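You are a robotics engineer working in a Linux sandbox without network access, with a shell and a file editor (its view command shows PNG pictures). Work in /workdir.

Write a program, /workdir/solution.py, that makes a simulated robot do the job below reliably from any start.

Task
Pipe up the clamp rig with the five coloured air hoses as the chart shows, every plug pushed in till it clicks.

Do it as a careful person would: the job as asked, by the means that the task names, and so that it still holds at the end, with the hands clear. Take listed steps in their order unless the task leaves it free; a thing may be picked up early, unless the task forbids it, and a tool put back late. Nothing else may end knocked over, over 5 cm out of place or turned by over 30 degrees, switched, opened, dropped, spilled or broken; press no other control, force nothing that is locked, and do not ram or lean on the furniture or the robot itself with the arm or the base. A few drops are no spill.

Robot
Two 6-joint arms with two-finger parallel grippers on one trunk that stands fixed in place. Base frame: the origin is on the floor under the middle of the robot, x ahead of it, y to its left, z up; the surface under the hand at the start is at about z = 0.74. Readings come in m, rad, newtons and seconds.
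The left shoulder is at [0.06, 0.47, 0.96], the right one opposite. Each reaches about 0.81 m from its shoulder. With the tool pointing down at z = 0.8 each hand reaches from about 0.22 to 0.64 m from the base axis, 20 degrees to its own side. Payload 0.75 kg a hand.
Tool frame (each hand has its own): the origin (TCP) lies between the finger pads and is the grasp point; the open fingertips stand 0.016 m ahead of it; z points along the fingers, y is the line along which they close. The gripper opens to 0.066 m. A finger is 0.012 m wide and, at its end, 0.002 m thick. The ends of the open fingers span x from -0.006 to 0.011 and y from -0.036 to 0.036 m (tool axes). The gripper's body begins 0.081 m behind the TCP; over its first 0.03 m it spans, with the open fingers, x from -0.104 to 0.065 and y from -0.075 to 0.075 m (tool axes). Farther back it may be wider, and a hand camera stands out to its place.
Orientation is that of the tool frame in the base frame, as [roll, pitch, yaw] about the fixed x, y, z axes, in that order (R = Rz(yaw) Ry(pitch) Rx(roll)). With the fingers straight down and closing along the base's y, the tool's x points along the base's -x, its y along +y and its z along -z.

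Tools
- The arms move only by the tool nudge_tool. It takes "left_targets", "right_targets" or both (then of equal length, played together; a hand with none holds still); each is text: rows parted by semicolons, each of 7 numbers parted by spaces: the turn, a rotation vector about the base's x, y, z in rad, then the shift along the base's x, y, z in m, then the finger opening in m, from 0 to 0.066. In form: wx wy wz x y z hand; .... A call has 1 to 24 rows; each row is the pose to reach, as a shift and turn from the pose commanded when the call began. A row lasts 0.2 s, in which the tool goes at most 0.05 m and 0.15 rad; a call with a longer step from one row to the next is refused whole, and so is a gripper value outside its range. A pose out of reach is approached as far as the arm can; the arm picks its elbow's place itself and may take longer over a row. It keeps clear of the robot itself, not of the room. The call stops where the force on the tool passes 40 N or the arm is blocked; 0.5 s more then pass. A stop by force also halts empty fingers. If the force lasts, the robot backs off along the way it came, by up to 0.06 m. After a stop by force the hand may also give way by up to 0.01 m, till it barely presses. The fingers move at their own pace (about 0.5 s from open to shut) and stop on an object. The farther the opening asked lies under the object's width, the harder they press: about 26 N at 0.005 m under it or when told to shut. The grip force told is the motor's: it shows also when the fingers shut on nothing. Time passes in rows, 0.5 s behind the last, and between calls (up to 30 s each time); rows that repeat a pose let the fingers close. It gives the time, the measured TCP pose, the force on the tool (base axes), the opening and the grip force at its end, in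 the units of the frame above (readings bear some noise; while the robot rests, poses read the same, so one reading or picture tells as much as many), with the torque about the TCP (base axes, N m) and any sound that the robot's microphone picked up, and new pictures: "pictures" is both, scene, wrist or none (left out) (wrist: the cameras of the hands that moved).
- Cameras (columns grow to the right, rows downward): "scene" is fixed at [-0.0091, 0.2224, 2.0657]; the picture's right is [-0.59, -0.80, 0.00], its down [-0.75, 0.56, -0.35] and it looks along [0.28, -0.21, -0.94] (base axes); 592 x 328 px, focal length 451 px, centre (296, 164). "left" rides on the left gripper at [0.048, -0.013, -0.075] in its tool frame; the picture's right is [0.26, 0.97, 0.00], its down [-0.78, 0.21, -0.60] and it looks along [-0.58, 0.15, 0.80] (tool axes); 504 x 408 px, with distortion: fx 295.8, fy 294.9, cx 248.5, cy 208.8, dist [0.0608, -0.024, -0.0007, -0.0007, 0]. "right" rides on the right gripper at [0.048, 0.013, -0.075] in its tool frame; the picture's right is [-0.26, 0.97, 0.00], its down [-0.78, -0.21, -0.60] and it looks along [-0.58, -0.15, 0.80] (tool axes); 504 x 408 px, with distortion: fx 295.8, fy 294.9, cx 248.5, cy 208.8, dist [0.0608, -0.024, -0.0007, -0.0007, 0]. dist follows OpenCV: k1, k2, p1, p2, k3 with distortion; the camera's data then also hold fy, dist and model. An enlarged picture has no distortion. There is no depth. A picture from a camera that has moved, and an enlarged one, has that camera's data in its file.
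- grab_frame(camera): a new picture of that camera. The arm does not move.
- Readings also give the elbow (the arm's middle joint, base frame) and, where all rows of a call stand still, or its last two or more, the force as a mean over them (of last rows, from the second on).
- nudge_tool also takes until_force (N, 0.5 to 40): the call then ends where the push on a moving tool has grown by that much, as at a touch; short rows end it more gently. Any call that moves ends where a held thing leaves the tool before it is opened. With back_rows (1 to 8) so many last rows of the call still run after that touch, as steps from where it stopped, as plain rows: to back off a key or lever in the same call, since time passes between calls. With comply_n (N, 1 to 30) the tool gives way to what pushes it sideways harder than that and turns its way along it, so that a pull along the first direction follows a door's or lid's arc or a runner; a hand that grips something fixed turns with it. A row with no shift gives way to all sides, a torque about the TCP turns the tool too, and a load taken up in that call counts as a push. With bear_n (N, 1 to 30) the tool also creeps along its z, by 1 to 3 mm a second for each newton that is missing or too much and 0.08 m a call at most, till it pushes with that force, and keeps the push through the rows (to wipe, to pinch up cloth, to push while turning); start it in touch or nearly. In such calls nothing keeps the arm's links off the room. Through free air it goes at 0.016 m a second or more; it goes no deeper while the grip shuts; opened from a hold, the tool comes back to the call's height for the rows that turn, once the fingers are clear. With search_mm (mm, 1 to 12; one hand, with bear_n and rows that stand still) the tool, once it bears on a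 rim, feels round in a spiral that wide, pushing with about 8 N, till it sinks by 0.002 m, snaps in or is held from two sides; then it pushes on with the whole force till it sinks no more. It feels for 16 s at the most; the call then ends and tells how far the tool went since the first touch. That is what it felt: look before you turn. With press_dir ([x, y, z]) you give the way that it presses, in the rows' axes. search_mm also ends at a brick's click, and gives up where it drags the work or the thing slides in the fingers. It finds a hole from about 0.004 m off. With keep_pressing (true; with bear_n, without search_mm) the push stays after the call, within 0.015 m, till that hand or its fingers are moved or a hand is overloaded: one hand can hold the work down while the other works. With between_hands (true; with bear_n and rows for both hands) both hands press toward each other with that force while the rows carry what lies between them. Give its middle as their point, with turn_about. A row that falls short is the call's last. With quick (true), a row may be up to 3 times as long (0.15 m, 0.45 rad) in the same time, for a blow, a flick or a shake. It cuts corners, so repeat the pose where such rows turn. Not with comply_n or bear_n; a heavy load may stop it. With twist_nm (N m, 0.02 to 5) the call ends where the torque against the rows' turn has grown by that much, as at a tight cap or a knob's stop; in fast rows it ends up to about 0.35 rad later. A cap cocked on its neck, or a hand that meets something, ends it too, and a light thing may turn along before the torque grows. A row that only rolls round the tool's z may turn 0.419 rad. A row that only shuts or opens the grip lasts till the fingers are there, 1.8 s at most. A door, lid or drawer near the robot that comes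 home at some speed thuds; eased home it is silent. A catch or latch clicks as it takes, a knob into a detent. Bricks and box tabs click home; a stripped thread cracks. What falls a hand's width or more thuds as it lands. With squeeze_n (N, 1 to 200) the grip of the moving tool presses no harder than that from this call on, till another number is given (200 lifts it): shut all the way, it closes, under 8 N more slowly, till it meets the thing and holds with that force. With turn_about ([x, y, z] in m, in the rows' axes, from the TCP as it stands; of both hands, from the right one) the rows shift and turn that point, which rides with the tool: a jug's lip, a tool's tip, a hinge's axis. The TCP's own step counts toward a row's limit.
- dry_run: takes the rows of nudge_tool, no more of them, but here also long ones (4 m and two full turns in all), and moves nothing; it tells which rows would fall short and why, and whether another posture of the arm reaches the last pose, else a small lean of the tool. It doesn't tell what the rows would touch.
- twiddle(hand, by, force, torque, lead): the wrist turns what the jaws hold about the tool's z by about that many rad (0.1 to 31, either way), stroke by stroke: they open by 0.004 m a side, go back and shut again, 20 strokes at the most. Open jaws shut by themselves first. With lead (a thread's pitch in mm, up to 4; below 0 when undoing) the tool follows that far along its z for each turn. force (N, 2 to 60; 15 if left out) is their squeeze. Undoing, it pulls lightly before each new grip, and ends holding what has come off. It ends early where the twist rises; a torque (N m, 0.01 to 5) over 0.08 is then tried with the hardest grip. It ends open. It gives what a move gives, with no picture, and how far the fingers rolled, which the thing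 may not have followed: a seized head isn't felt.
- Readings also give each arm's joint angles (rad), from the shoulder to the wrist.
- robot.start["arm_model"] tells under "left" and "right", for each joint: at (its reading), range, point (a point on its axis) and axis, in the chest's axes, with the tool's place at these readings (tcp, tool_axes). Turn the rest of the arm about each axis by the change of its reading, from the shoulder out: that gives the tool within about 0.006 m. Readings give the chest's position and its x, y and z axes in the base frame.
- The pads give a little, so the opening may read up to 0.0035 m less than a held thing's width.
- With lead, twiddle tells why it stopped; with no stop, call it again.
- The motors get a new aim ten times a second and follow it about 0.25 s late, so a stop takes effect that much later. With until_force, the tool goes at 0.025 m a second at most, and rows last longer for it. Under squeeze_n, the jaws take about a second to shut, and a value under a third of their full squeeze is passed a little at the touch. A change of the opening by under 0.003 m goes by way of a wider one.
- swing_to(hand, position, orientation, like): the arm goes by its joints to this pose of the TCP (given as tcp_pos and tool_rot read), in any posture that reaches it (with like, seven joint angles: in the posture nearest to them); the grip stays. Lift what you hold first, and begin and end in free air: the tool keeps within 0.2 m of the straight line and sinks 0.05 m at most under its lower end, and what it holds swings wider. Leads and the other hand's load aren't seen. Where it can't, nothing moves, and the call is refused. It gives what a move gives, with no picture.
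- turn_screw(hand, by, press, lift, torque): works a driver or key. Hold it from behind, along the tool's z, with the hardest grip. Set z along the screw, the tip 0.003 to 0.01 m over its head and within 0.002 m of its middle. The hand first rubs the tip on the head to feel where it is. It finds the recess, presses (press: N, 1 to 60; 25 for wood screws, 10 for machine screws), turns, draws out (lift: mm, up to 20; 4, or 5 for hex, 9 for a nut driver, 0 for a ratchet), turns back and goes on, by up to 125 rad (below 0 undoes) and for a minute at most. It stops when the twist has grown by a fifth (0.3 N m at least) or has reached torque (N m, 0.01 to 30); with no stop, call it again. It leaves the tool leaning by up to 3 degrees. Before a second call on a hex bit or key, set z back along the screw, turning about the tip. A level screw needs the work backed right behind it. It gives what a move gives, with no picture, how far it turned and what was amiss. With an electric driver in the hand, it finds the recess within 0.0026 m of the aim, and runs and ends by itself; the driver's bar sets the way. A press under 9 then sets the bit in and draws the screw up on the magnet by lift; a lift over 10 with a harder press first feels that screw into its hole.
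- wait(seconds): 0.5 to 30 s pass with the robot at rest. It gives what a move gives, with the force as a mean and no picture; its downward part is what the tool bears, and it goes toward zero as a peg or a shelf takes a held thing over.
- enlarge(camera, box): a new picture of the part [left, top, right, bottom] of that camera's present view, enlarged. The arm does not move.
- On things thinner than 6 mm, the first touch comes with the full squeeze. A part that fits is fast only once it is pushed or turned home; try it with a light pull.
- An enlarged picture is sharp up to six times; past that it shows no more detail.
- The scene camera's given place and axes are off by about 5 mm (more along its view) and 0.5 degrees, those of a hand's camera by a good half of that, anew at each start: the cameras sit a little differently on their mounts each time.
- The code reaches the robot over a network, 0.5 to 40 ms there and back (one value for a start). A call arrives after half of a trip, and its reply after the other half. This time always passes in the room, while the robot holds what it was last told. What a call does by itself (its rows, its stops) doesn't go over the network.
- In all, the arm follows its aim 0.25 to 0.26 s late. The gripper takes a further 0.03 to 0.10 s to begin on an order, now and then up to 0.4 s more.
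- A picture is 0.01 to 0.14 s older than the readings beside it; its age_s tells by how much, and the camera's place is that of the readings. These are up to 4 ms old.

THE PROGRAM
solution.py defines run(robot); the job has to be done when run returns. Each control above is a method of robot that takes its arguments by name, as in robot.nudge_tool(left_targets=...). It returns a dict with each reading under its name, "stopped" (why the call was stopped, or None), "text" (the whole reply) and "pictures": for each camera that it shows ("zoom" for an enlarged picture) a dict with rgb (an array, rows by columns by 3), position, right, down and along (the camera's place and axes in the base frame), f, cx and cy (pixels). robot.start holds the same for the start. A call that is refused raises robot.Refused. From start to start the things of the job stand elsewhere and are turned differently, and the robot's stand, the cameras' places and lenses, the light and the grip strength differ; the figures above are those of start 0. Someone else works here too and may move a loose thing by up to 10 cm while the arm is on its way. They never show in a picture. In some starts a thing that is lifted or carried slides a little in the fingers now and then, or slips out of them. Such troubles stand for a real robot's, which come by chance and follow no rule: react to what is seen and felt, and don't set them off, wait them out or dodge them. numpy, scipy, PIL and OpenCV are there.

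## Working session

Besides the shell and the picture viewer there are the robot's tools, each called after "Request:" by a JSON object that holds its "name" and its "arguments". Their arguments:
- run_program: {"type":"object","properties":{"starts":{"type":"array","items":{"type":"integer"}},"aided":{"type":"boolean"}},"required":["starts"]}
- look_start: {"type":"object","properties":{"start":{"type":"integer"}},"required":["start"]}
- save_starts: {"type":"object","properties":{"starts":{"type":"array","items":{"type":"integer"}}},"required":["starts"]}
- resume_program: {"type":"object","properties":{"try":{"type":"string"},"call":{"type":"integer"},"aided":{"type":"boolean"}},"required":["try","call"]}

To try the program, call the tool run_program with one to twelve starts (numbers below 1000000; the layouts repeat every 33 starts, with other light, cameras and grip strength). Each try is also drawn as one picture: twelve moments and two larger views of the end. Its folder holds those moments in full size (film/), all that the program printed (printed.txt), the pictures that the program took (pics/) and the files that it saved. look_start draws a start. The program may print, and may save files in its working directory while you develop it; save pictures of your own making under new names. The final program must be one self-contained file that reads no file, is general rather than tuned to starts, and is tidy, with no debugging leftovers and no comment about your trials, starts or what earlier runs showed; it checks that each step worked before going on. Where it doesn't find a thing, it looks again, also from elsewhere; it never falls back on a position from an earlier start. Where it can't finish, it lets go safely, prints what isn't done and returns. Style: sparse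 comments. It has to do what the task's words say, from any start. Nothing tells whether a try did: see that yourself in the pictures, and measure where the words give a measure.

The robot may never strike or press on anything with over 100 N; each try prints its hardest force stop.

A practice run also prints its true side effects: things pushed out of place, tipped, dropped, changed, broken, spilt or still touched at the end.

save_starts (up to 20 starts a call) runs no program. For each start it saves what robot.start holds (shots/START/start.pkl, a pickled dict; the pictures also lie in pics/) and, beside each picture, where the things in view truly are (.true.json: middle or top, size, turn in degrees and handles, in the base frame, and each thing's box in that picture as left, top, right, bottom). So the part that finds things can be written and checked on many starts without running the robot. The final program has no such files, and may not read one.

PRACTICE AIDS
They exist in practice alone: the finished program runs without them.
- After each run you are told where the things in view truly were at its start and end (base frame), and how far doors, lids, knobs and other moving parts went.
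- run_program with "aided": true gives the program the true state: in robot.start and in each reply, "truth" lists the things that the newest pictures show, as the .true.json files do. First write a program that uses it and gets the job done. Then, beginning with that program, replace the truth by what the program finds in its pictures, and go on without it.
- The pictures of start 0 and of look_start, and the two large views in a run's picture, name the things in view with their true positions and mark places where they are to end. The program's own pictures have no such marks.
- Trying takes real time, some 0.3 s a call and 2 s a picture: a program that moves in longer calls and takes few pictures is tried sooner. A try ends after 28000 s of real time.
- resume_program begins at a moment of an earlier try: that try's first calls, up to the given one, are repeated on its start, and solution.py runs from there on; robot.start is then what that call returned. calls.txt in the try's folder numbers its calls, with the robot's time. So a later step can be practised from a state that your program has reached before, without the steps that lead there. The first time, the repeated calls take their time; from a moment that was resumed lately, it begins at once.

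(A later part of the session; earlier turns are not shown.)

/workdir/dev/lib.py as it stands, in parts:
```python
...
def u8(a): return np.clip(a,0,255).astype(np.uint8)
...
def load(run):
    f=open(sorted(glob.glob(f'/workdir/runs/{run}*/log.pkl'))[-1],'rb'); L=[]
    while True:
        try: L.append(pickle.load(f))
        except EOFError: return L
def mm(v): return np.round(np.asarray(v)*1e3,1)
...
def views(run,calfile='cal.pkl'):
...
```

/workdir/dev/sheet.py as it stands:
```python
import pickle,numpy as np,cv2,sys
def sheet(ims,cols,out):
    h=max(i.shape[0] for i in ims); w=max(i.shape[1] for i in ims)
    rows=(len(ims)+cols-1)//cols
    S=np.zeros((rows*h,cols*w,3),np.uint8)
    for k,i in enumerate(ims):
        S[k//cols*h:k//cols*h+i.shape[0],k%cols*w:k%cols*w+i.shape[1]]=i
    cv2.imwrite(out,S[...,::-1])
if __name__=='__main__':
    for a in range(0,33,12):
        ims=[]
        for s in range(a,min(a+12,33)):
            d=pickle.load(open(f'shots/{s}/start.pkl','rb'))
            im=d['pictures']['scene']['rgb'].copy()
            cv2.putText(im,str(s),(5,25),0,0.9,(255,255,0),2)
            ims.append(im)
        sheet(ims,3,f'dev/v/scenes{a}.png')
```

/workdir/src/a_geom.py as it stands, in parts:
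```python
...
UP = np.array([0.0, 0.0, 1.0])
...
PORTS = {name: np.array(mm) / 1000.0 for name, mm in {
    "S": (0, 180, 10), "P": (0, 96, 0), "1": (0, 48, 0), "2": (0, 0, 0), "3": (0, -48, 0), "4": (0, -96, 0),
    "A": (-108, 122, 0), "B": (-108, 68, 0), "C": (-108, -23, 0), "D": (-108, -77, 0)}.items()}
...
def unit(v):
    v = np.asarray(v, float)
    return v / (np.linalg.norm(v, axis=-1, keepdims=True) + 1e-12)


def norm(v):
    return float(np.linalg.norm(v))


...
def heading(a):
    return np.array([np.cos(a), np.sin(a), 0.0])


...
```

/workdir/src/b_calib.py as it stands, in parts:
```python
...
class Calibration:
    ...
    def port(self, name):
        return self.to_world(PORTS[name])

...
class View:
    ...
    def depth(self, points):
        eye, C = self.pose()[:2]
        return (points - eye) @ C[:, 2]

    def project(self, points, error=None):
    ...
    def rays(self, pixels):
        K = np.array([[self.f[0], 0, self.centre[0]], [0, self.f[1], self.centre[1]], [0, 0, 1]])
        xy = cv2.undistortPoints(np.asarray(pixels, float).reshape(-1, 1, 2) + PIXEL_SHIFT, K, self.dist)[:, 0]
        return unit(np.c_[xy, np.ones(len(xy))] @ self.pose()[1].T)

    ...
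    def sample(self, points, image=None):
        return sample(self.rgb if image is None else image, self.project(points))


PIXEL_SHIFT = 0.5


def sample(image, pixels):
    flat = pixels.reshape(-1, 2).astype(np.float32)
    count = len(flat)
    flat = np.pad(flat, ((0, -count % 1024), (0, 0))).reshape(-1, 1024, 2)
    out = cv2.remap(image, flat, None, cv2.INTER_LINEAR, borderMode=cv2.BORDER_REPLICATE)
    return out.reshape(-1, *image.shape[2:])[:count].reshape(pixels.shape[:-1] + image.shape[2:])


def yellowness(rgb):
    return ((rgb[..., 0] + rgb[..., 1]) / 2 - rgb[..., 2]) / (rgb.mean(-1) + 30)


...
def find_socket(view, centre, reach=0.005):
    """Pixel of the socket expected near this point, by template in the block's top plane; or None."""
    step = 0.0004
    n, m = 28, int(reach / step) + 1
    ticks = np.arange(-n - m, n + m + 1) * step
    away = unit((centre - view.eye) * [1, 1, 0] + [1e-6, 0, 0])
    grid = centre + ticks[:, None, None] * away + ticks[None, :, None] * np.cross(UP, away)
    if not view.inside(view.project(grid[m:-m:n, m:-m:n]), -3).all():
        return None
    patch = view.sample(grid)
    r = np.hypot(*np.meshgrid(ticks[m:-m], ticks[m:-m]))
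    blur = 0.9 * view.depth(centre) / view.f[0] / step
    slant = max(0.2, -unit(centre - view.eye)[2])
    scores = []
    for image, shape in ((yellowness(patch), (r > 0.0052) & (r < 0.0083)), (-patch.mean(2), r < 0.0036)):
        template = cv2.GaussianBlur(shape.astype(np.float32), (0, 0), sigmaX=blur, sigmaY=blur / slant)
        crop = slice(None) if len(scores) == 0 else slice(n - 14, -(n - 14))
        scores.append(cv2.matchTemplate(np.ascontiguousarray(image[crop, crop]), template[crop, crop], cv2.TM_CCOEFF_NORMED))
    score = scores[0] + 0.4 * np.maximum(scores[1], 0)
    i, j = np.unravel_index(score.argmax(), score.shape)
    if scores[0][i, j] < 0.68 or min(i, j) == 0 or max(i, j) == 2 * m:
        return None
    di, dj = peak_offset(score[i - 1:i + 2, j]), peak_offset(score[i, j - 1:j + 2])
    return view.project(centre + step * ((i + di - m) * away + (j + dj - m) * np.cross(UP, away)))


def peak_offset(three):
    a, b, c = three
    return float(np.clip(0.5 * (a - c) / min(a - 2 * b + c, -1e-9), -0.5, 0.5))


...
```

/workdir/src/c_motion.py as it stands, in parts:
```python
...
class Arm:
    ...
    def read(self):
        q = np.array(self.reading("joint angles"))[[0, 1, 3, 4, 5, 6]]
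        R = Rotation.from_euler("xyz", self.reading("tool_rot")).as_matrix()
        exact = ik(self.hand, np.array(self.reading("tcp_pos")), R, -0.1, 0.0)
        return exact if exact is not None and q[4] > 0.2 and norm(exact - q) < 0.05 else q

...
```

View /workdir/dev/v/s.png

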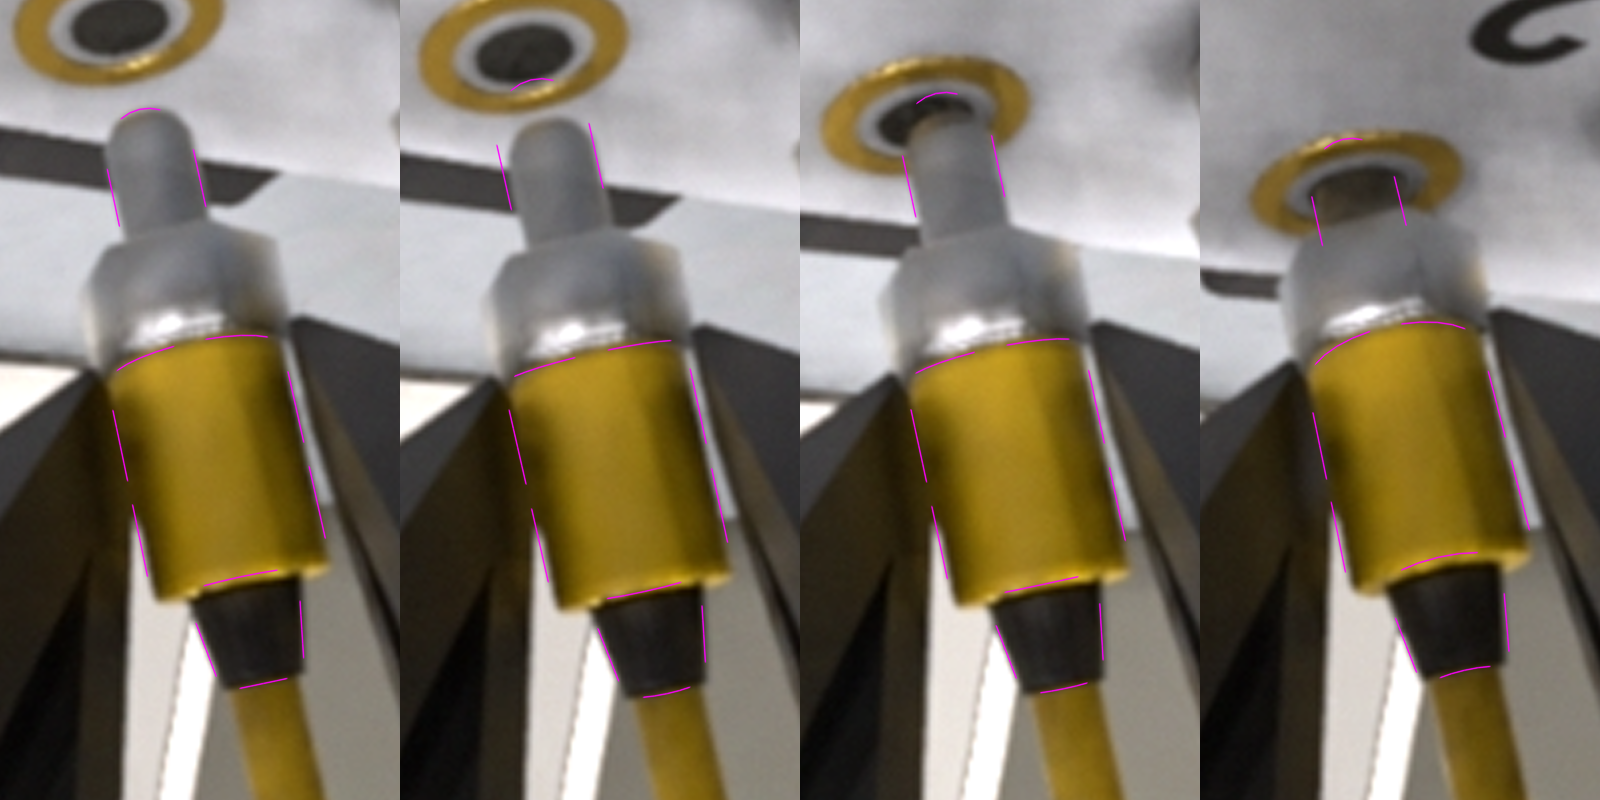

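```bash
cd /workdir; python3 - <<'E'
p='/workdir/src/b_calib.py'; s=open(p).read()
s=s.replace('''def peak_offset(three):''','''def gauge_socket(view, guess):
    """A near socket's place from the two edges of its brass ring, whose size tells the distance; or None."""
    pixel = find_socket(view, guess, 0.008)
    if pixel is None:
        return None
    ray = view.rays([pixel])[0]
    centre = view.eye + ray * ((guess - view.eye) @ ray)
    ways = np.array([heading(a) for a in np.linspace(0, 2 * np.pi, 48, endpoint=False)])
    brass = yellowness(cv2.GaussianBlur(view.rgb, (0, 0), 1.0))
    offsets = np.arange(-14, 15) * 0.0001
    for _ in range(3):
        rims, pixels, normals = [], [], []
        for radius, sign in zip(RING, (1, -1)):
            profile = view.sample(centre + (radius + offsets[:, None, None]) * ways, brass)
            slope = sign * (profile[4:] - profile[:-4])
            for j, i in enumerate(slope.argmax(0)):
                if 0 < i < len(slope) - 1 and slope[i, j] > 0.3 * np.median(slope.max(0)):
                    edge = centre + (radius + offsets[i + 2] + 0.0001 * peak_offset(slope[i - 1:i + 2, j])) * ways[j]
                    at, on = view.project(np.array([edge, edge + 0.0001 * np.cross(UP, ways[j])]))
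                    rims.append(radius * ways[j])
                    pixels.append(at)
                    normals.append(unit(on - at)[::-1] * [1, -1] * (0.3 + 0.7 * norm(np.cross(ways[j], unit(ray * [1, 1, 0])))))
        if len(rims) < 40:
            return None
        scale = 0.00005 * view.f[0] / view.depth(centre)
        fit = least_squares(lambda c: ((view.project(c + np.array(rims)) - pixels) * normals).sum(1) / scale, centre,
                            loss="cauchy", x_scale=0.001)
        centre = fit.x
    return centre if np.median(np.abs(fit.fun)) < 1.5 and norm(centre - guess) < 0.012 else None


def peak_offset(three):''')
s=s.replace("PIXEL_SHIFT = 0.5\n","PIXEL_SHIFT = 0.5\nRING = 0.0057, 0.0087\n")
open(p,'w').write(s)
E
cat > dev/t15.py <<'E'
exec(open('/workdir/dev/lib.py').read())
for run,ks in (('009',(47,52)),('012',(8,9,10,11))):
    L,cal,V=views(run,'/workdir/runs/009_start15/cal.pkl')
    for k in ks:
        for n in '234':
            t=time.time(); g=gauge_socket(V[k],cal.port(n))
            if g is not None: print(run,k,n,mm(g-cal.port(n)),'range',mm(norm(g-V[k].eye)),mm((g-cal.port(n))@unit(g-V[k].eye)),round(time.time()-t,2))
L,cal,V=views('009')
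for k in (8,10,12,19,21,23):
    out=[]
    for n in PORTS:
        g=gauge_socket(V[k],cal.port(n))
        if g is not None: out.append(round((norm(g-V[k].eye)/norm(cal.port(n)-V[k].eye)-1)*100,1))
    print(k,out)
E
python3 dev/t15.py
```

```text
8 []
10 []
12 []
19 [-4.7]
21 []
23 []
```

```bash
cd /workdir; cat > dev/t16.py <<'E'
exec(open('/workdir/dev/lib.py').read())
L,cal,V=views('012','/workdir/runs/009_start15/cal.pkl')
ims=[]
for k,n in ((8,'2'),(9,'2'),(9,'3')):
    v=V[k]; c=cal.port(n); print(find_socket(v,c,.008),v.project(c))
    away=unit((c-v.eye)*[1,1,0]); t=np.arange(-.016,.016,.00008)
    g=c+t[:,None,None]*away+t[None,:,None]*np.cross(UP,away); P=v.sample(g); ims+= [u8(P*1.3),u8(np.dstack([yellowness(P)*200+30]*3))]
    y=yellowness(P); r=np.unravel_index(cv2.GaussianBlur(-P.mean(2),(0,0),20)[100:300,100:300].argmax(),(200,200))
    for prof in (y[r[0]+100],y[:,r[1]+100]):
        s=np.abs(prof[4:]-prof[:-4]); pk=[i for i in range(1,len(s)-1) if s[i]>s[i-1] and s[i]>=s[i+1]]; print(np.round(sorted(t[np.array(sorted(pk,key=lambda i:-s[i])[:4])+2]*1e3),2))
sheet(ims,4,'dev/v/s.png')
E
python3 dev/t16.py
```

```text
None [254.1791 189.568 ]
[-8.08 -5.2   7.12 10.  ]
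[-9.84 -6.56  5.36  8.56]
[230.1003  73.8683] [228.2222  76.1267]
[-8.08 -5.44  7.12  9.6 ]
[-10.16 -10.    -9.52  -7.28]
None [61.8286 37.5415]
[-8.32 -5.6   6.8   9.6 ]
[-10.4   -9.84  -7.52   7.68]
```

View /workdir/dev/v/s.png

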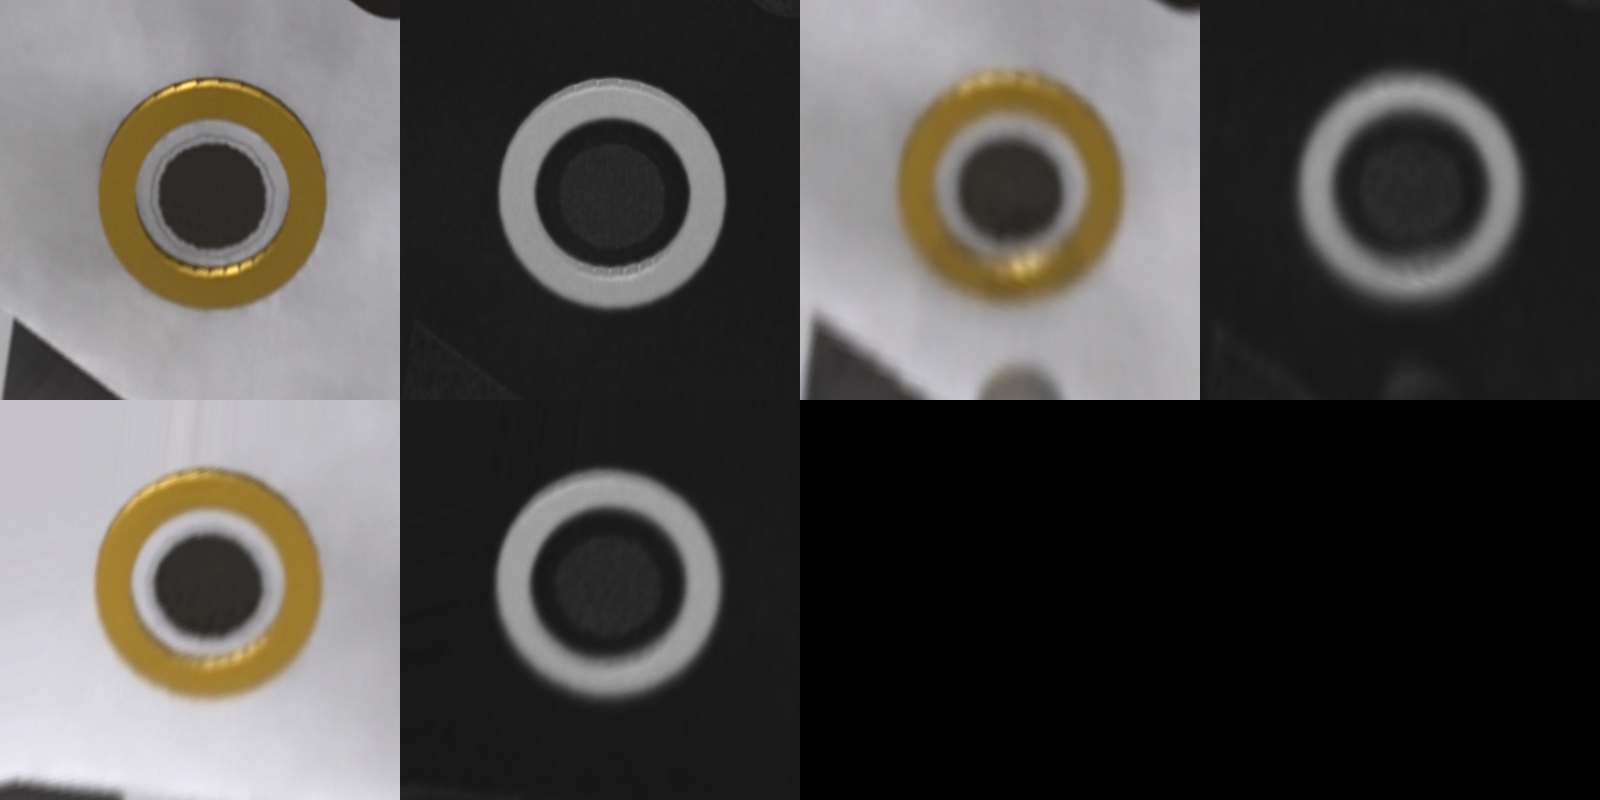

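```bash
cd /workdir; sed -i 's/RING = 0.0057, 0.0087/RING = 0.00605, 0.009/; s/(r > 0.0052) & (r < 0.0083)), (-patch.mean(2), r < 0.0036)/(r > RING[0] - 0.0002) \& (r < RING[1])), (-patch.mean(2), r < 0.0041)/' src/b_calib.py; sed -i 's/    n, m = 28, int/    n, m = 30, int/' src/b_calib.py; python3 dev/t15.py
```

```text
012 8 2 [-1.7 -0.1  0.6] range 111.1 -1.6 0.26
012 10 2 [-0.9  0.6 -0.5] range 112.2 -0.0 0.33
8 []
10 []
12 []
19 []
21 []
23 []
```

```bash
cd /workdir; python3 - <<'E'
p='/workdir/src/b_calib.py'; s=open(p).read()
s=s.replace("""            profile = view.sample(centre + (radius + offsets[:, None, None]) * ways, brass)
""","""            rim = radius * ways + RING_HEIGHT * (sign * ways @ ray < 0)[:, None] * UP
            profile = view.sample(centre + rim + offsets[:, None, None] * ways, brass)
""")
s=s.replace("edge = centre + (radius + offsets[i + 2] + 0.0001 * peak_offset(slope[i - 1:i + 2, j])) * ways[j]","edge = centre + rim[j] + (offsets[i + 2] + 0.0001 * peak_offset(slope[i - 1:i + 2, j])) * ways[j]")
s=s.replace("rims.append(radius * ways[j])","rims.append(rim[j])")
s=s.replace("scale = 0.00005 * view.f[0] / view.depth(centre)","scale = 0.2 + 0.00004 * view.f[0] / view.depth(centre)")
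s=s.replace("RING = 0.00605, 0.009","RING, RING_HEIGHT = (0.00605, 0.009), 0.0004")
s=s.replace("    return centre if np.median(np.abs(fit.fun))","    if DEBUG: print(len(rims),np.median(np.abs(fit.fun)))\n    return centre if np.median(np.abs(fit.fun))")
open(p,'w').write(s)
E
sed -i '1a DEBUG=1' dev/t15.py; python3 dev/t15.py | head -50; sed -i '/if DEBUG/d' src/b_calib.py
```

```text
96 1.0814926719586921
009 52 2 [ 1.   2.  -1.7] range 111.1 2.6 0.3
96 0.981264354277574
012 8 2 [-0.9  0.5 -0.3] range 112.4 -0.2 0.31
96 1.3433865445192694
012 9 2 [ 1.   1.8 -2.1] range 115.5 2.7 0.31
96 1.179337163173575
012 10 2 [ 0.8  2.1 -2.1] range 114.9 2.7 0.28
82 1.6988615456745988
71 1.1009399770375352
96 0.5430856390502881
96 0.8216986581191725
94 0.8190397690447017
96 1.0226035697784717
96 0.6639710268858283
8 [1.4, 0.6, 1.3, 1.9, 0.0]
88 1.345889814699792
96 0.5486610399879097
94 0.6146221690040043
93 0.7099319373693316
87 0.7494637533669636
96 0.8918974760241349
96 0.9483827642654932
96 0.7864320423387768
96 0.7773351131015014
10 [1.3, 0.9, 2.7, 1.9, 1.0, 0.2, 0.3, -0.9]
96 1.018958971446319
96 0.6660675148021553
91 0.6256228572857594
87 0.8289643041397109
64 1.0191382039015016
96 0.7018647003082874
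83 1.2837942428103644
65 1.0974004592854663
12 [1.7, 0.5, 0.5, 2.7, -1.8]
95 0.7296603985558782
96 0.7253497210056754
96 0.611528549880967
94 0.5548367605704714
91 0.7096998336166718
96 0.7168275205879735
96 0.4679098474933924
19 [1.7, 1.2, 0.4, 2.2, 1.3, -0.2, -0.4]
84 0.7926873000425141
90 0.7791817459368423
95 0.6814597314015484
94 0.7361028433956462
96 0.6805319154855063
95 0.6688072214562389
96 0.8764493805896982
```

```bash
cd /workdir; cat > dev/t16.py <<'E'
exec(open('/workdir/dev/lib.py').read())
L,cal,V=views('012','/workdir/runs/009_start15/cal.pkl')
for k in (8,9):
    v=V[k]; c=gauge_socket(v,cal.port('2')); away=unit((c-v.eye)*[1,1,0]); side=np.cross(UP,away)
    A=np.radians(np.arange(0,360,30)); W=np.cos(A)[:,None]*away+np.sin(A)[:,None]*side
    o=np.arange(-30,31)*.00005
    for name,img in (('ratio',yellowness(cv2.GaussianBlur(v.rgb,(0,0),1.0))),('lin',cv2.GaussianBlur((v.rgb[...,0]+v.rgb[...,1])/2-v.rgb[...,2],(0,0),1.0)),('grey',cv2.GaussianBlur(v.rgb.mean(2),(0,0),1.))):
      for r,sg in ((.006,1),(.009,-1)) if name!='grey' else ((.0042,1),):
        P=v.sample(c+(r+o[:,None,None])*W,img); s=sg*(P[8:]-P[:-8]); s2=np.maximum(s-.5*s.max(0),0)
        print(k,name,np.round((r+(s2*o[4:-4,None]).sum(0)/s2.sum(0))*1e3,2))
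E
python3 dev/t16.py
```

```text
8 ratio [6.27 6.32 6.36 6.24 5.96 5.79 5.72 5.81 5.97 6.22 6.3  6.33]
8 ratio [9.49 9.48 9.33 9.06 8.94 8.87 8.94 8.95 8.94 9.08 9.3  9.43]
8 lin [6.34 6.34 6.35 6.21 5.9  5.73 5.67 5.76 5.93 6.19 6.33 6.38]
8 lin [9.57 9.56 9.39 9.09 8.94 8.82 8.88 8.91 8.94 9.12 9.34 9.49]
8 grey [4.8  4.83 4.62 4.29 3.94 3.76 3.66 3.79 4.14 4.26 4.55 4.75]
9 ratio [6.47 6.68 6.72 6.57 6.32 6.15 6.13 6.12 6.22 6.43 6.59 6.68]
9 ratio [9.51 9.48 9.34 9.1  8.93 8.83 8.78 8.87 8.97 9.06 9.35 9.47]
9 lin [6.29 6.43 6.61 6.4  6.17 5.96 5.94 5.96 6.09 6.33 6.53 6.6 ]
9 lin [9.49 9.59 9.54 9.26 9.04 8.95 9.07 9.06 9.05 9.17 9.51 9.62]
9 grey [4.87 4.85 4.73 4.32 4.04 3.71 3.66 3.85 4.09 4.27 4.59 4.69]
```

```bash
cd /workdir; sed -i 's/RING, RING_HEIGHT = (0.00605, 0.009), 0.0004/RING, RING_HEIGHT = (0.0062, 0.009), 0.0002/; s/(r > RING\[0\] - 0.0002)/(r > RING[0] - 0.0003)/' src/b_calib.py; python3 dev/t15.py | head -8; python3 - <<'E'
import json,glob,numpy as np
for s in range(33):
    T={}
    for f in glob.glob(f'/workdir/shots/{s}/pics/*.true.json'):
        for t in json.load(open(f))['things']: T[(t['name'],tuple(t['centre']))]=t
    ch=[t for t in T.values() if 'chart' in t['name']]
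    odd=[(t['name'].split()[0],t['centre'],t['tilt']) for t in T.values() if 'plug' in t['name'] and (t['centre'][2]>.75 or abs(t['tilt']-90)>5)]
    hi=[(t['name'].split()[0],t['top_z']) for t in T.values() if 'air hose' in t['name'] and t['top_z']>.752]
    print(s,[(c['centre'][:2],c['yaw']) for c in ch],odd,hi)
print(ch)
E
```

```text
009 52 2 [ 0.1  1.3 -0.9] range 109.7 1.2 0.28
012 8 2 [-1.1  0.3 -0. ] range 112.1 -0.6 0.24
012 9 2 [ 0.2  1.2 -1.4] range 114.3 1.5 0.25
012 10 2 [ 0.   1.5 -1.4] range 113.7 1.5 0.26
012 11 2 [ 0.3  1.3 -0.8] range 112.4 1.3 0.27
8 [1.7, 0.8, 2.2, 1.2, 0.6]
10 [1.8, 1.5, 3.8, 2.4, 0.4, 0.5, 0.4, -0.0]
12 [1.0, 0.7, 1.7, 3.6, 2.0, -1.7]
0 [([0.754, 0.003], -101.0)] [] []
1 [] [] []
2 [([0.687, -0.024], -87.0)] [] [('red', 0.831), ('green', 0.768)]
3 [] [('green', [0.3, 0.232, 0.75], 98)] []
4 [] [] []
5 [([0.71, -0.144], -108.0)] [] [('red', 0.765)]
6 [([0.701, -0.089], -103.0)] [] []
7 [] [] []
8 [([0.771, -0.059], -79.0)] [] []
9 [([0.688, -0.147], -103.0)] [] []
10 [] [('blue', [0.331, 0.335, 0.748], 83)] [('blue', 0.755)]
11 [] [] []
12 [] [] []
13 [([0.772, -0.107], -82.0)] [] []
14 [] [] []
15 [] [] []
16 [] [] [('yellow', 0.755)]
17 [([0.742, -0.007], -81.0)] [] []
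18 [] [] []
19 [([0.727, 0.014], -86.0)] [] []
20 [([0.741, -0.04], -89.0)] [] [('blue', 0.754)]
21 [] [] []
22 [] [] []
23 [] [] [('red', 0.828)]
24 [([0.651, 0.057], -78.0)] [] []
25 [([0.661, -0.07], -89.0)] [] [('blue', 0.757)]
26 [] [] [('red', 0.761), ('white', 0.757)]
27 [([0.652, -0.006], -96.0)] [] []
28 [([0.724, -0.031], -97.0)] [] []
29 [] [('red', [0.399, -0.152, 0.75], 98)] []
30 [([0.746, 0.068], -100.0)] [] []
31 [([0.766, -0.038], -75.0)] [('blue', [0.43, 0.309, 0.749], 97)] [('blue', 0.756)]
32 [([0.721, -0.07], -103.0)] [] []
[{'name': 'hose chart', 'centre': [0.721, -0.07, 0.873], 'size': [0.42, 0.193, 0.265], 'yaw': -103.0, 'tilt': 0, 'foot_top_z': [0.74, 1.005], 'box': [-14, 233, 246, 420]}]
```

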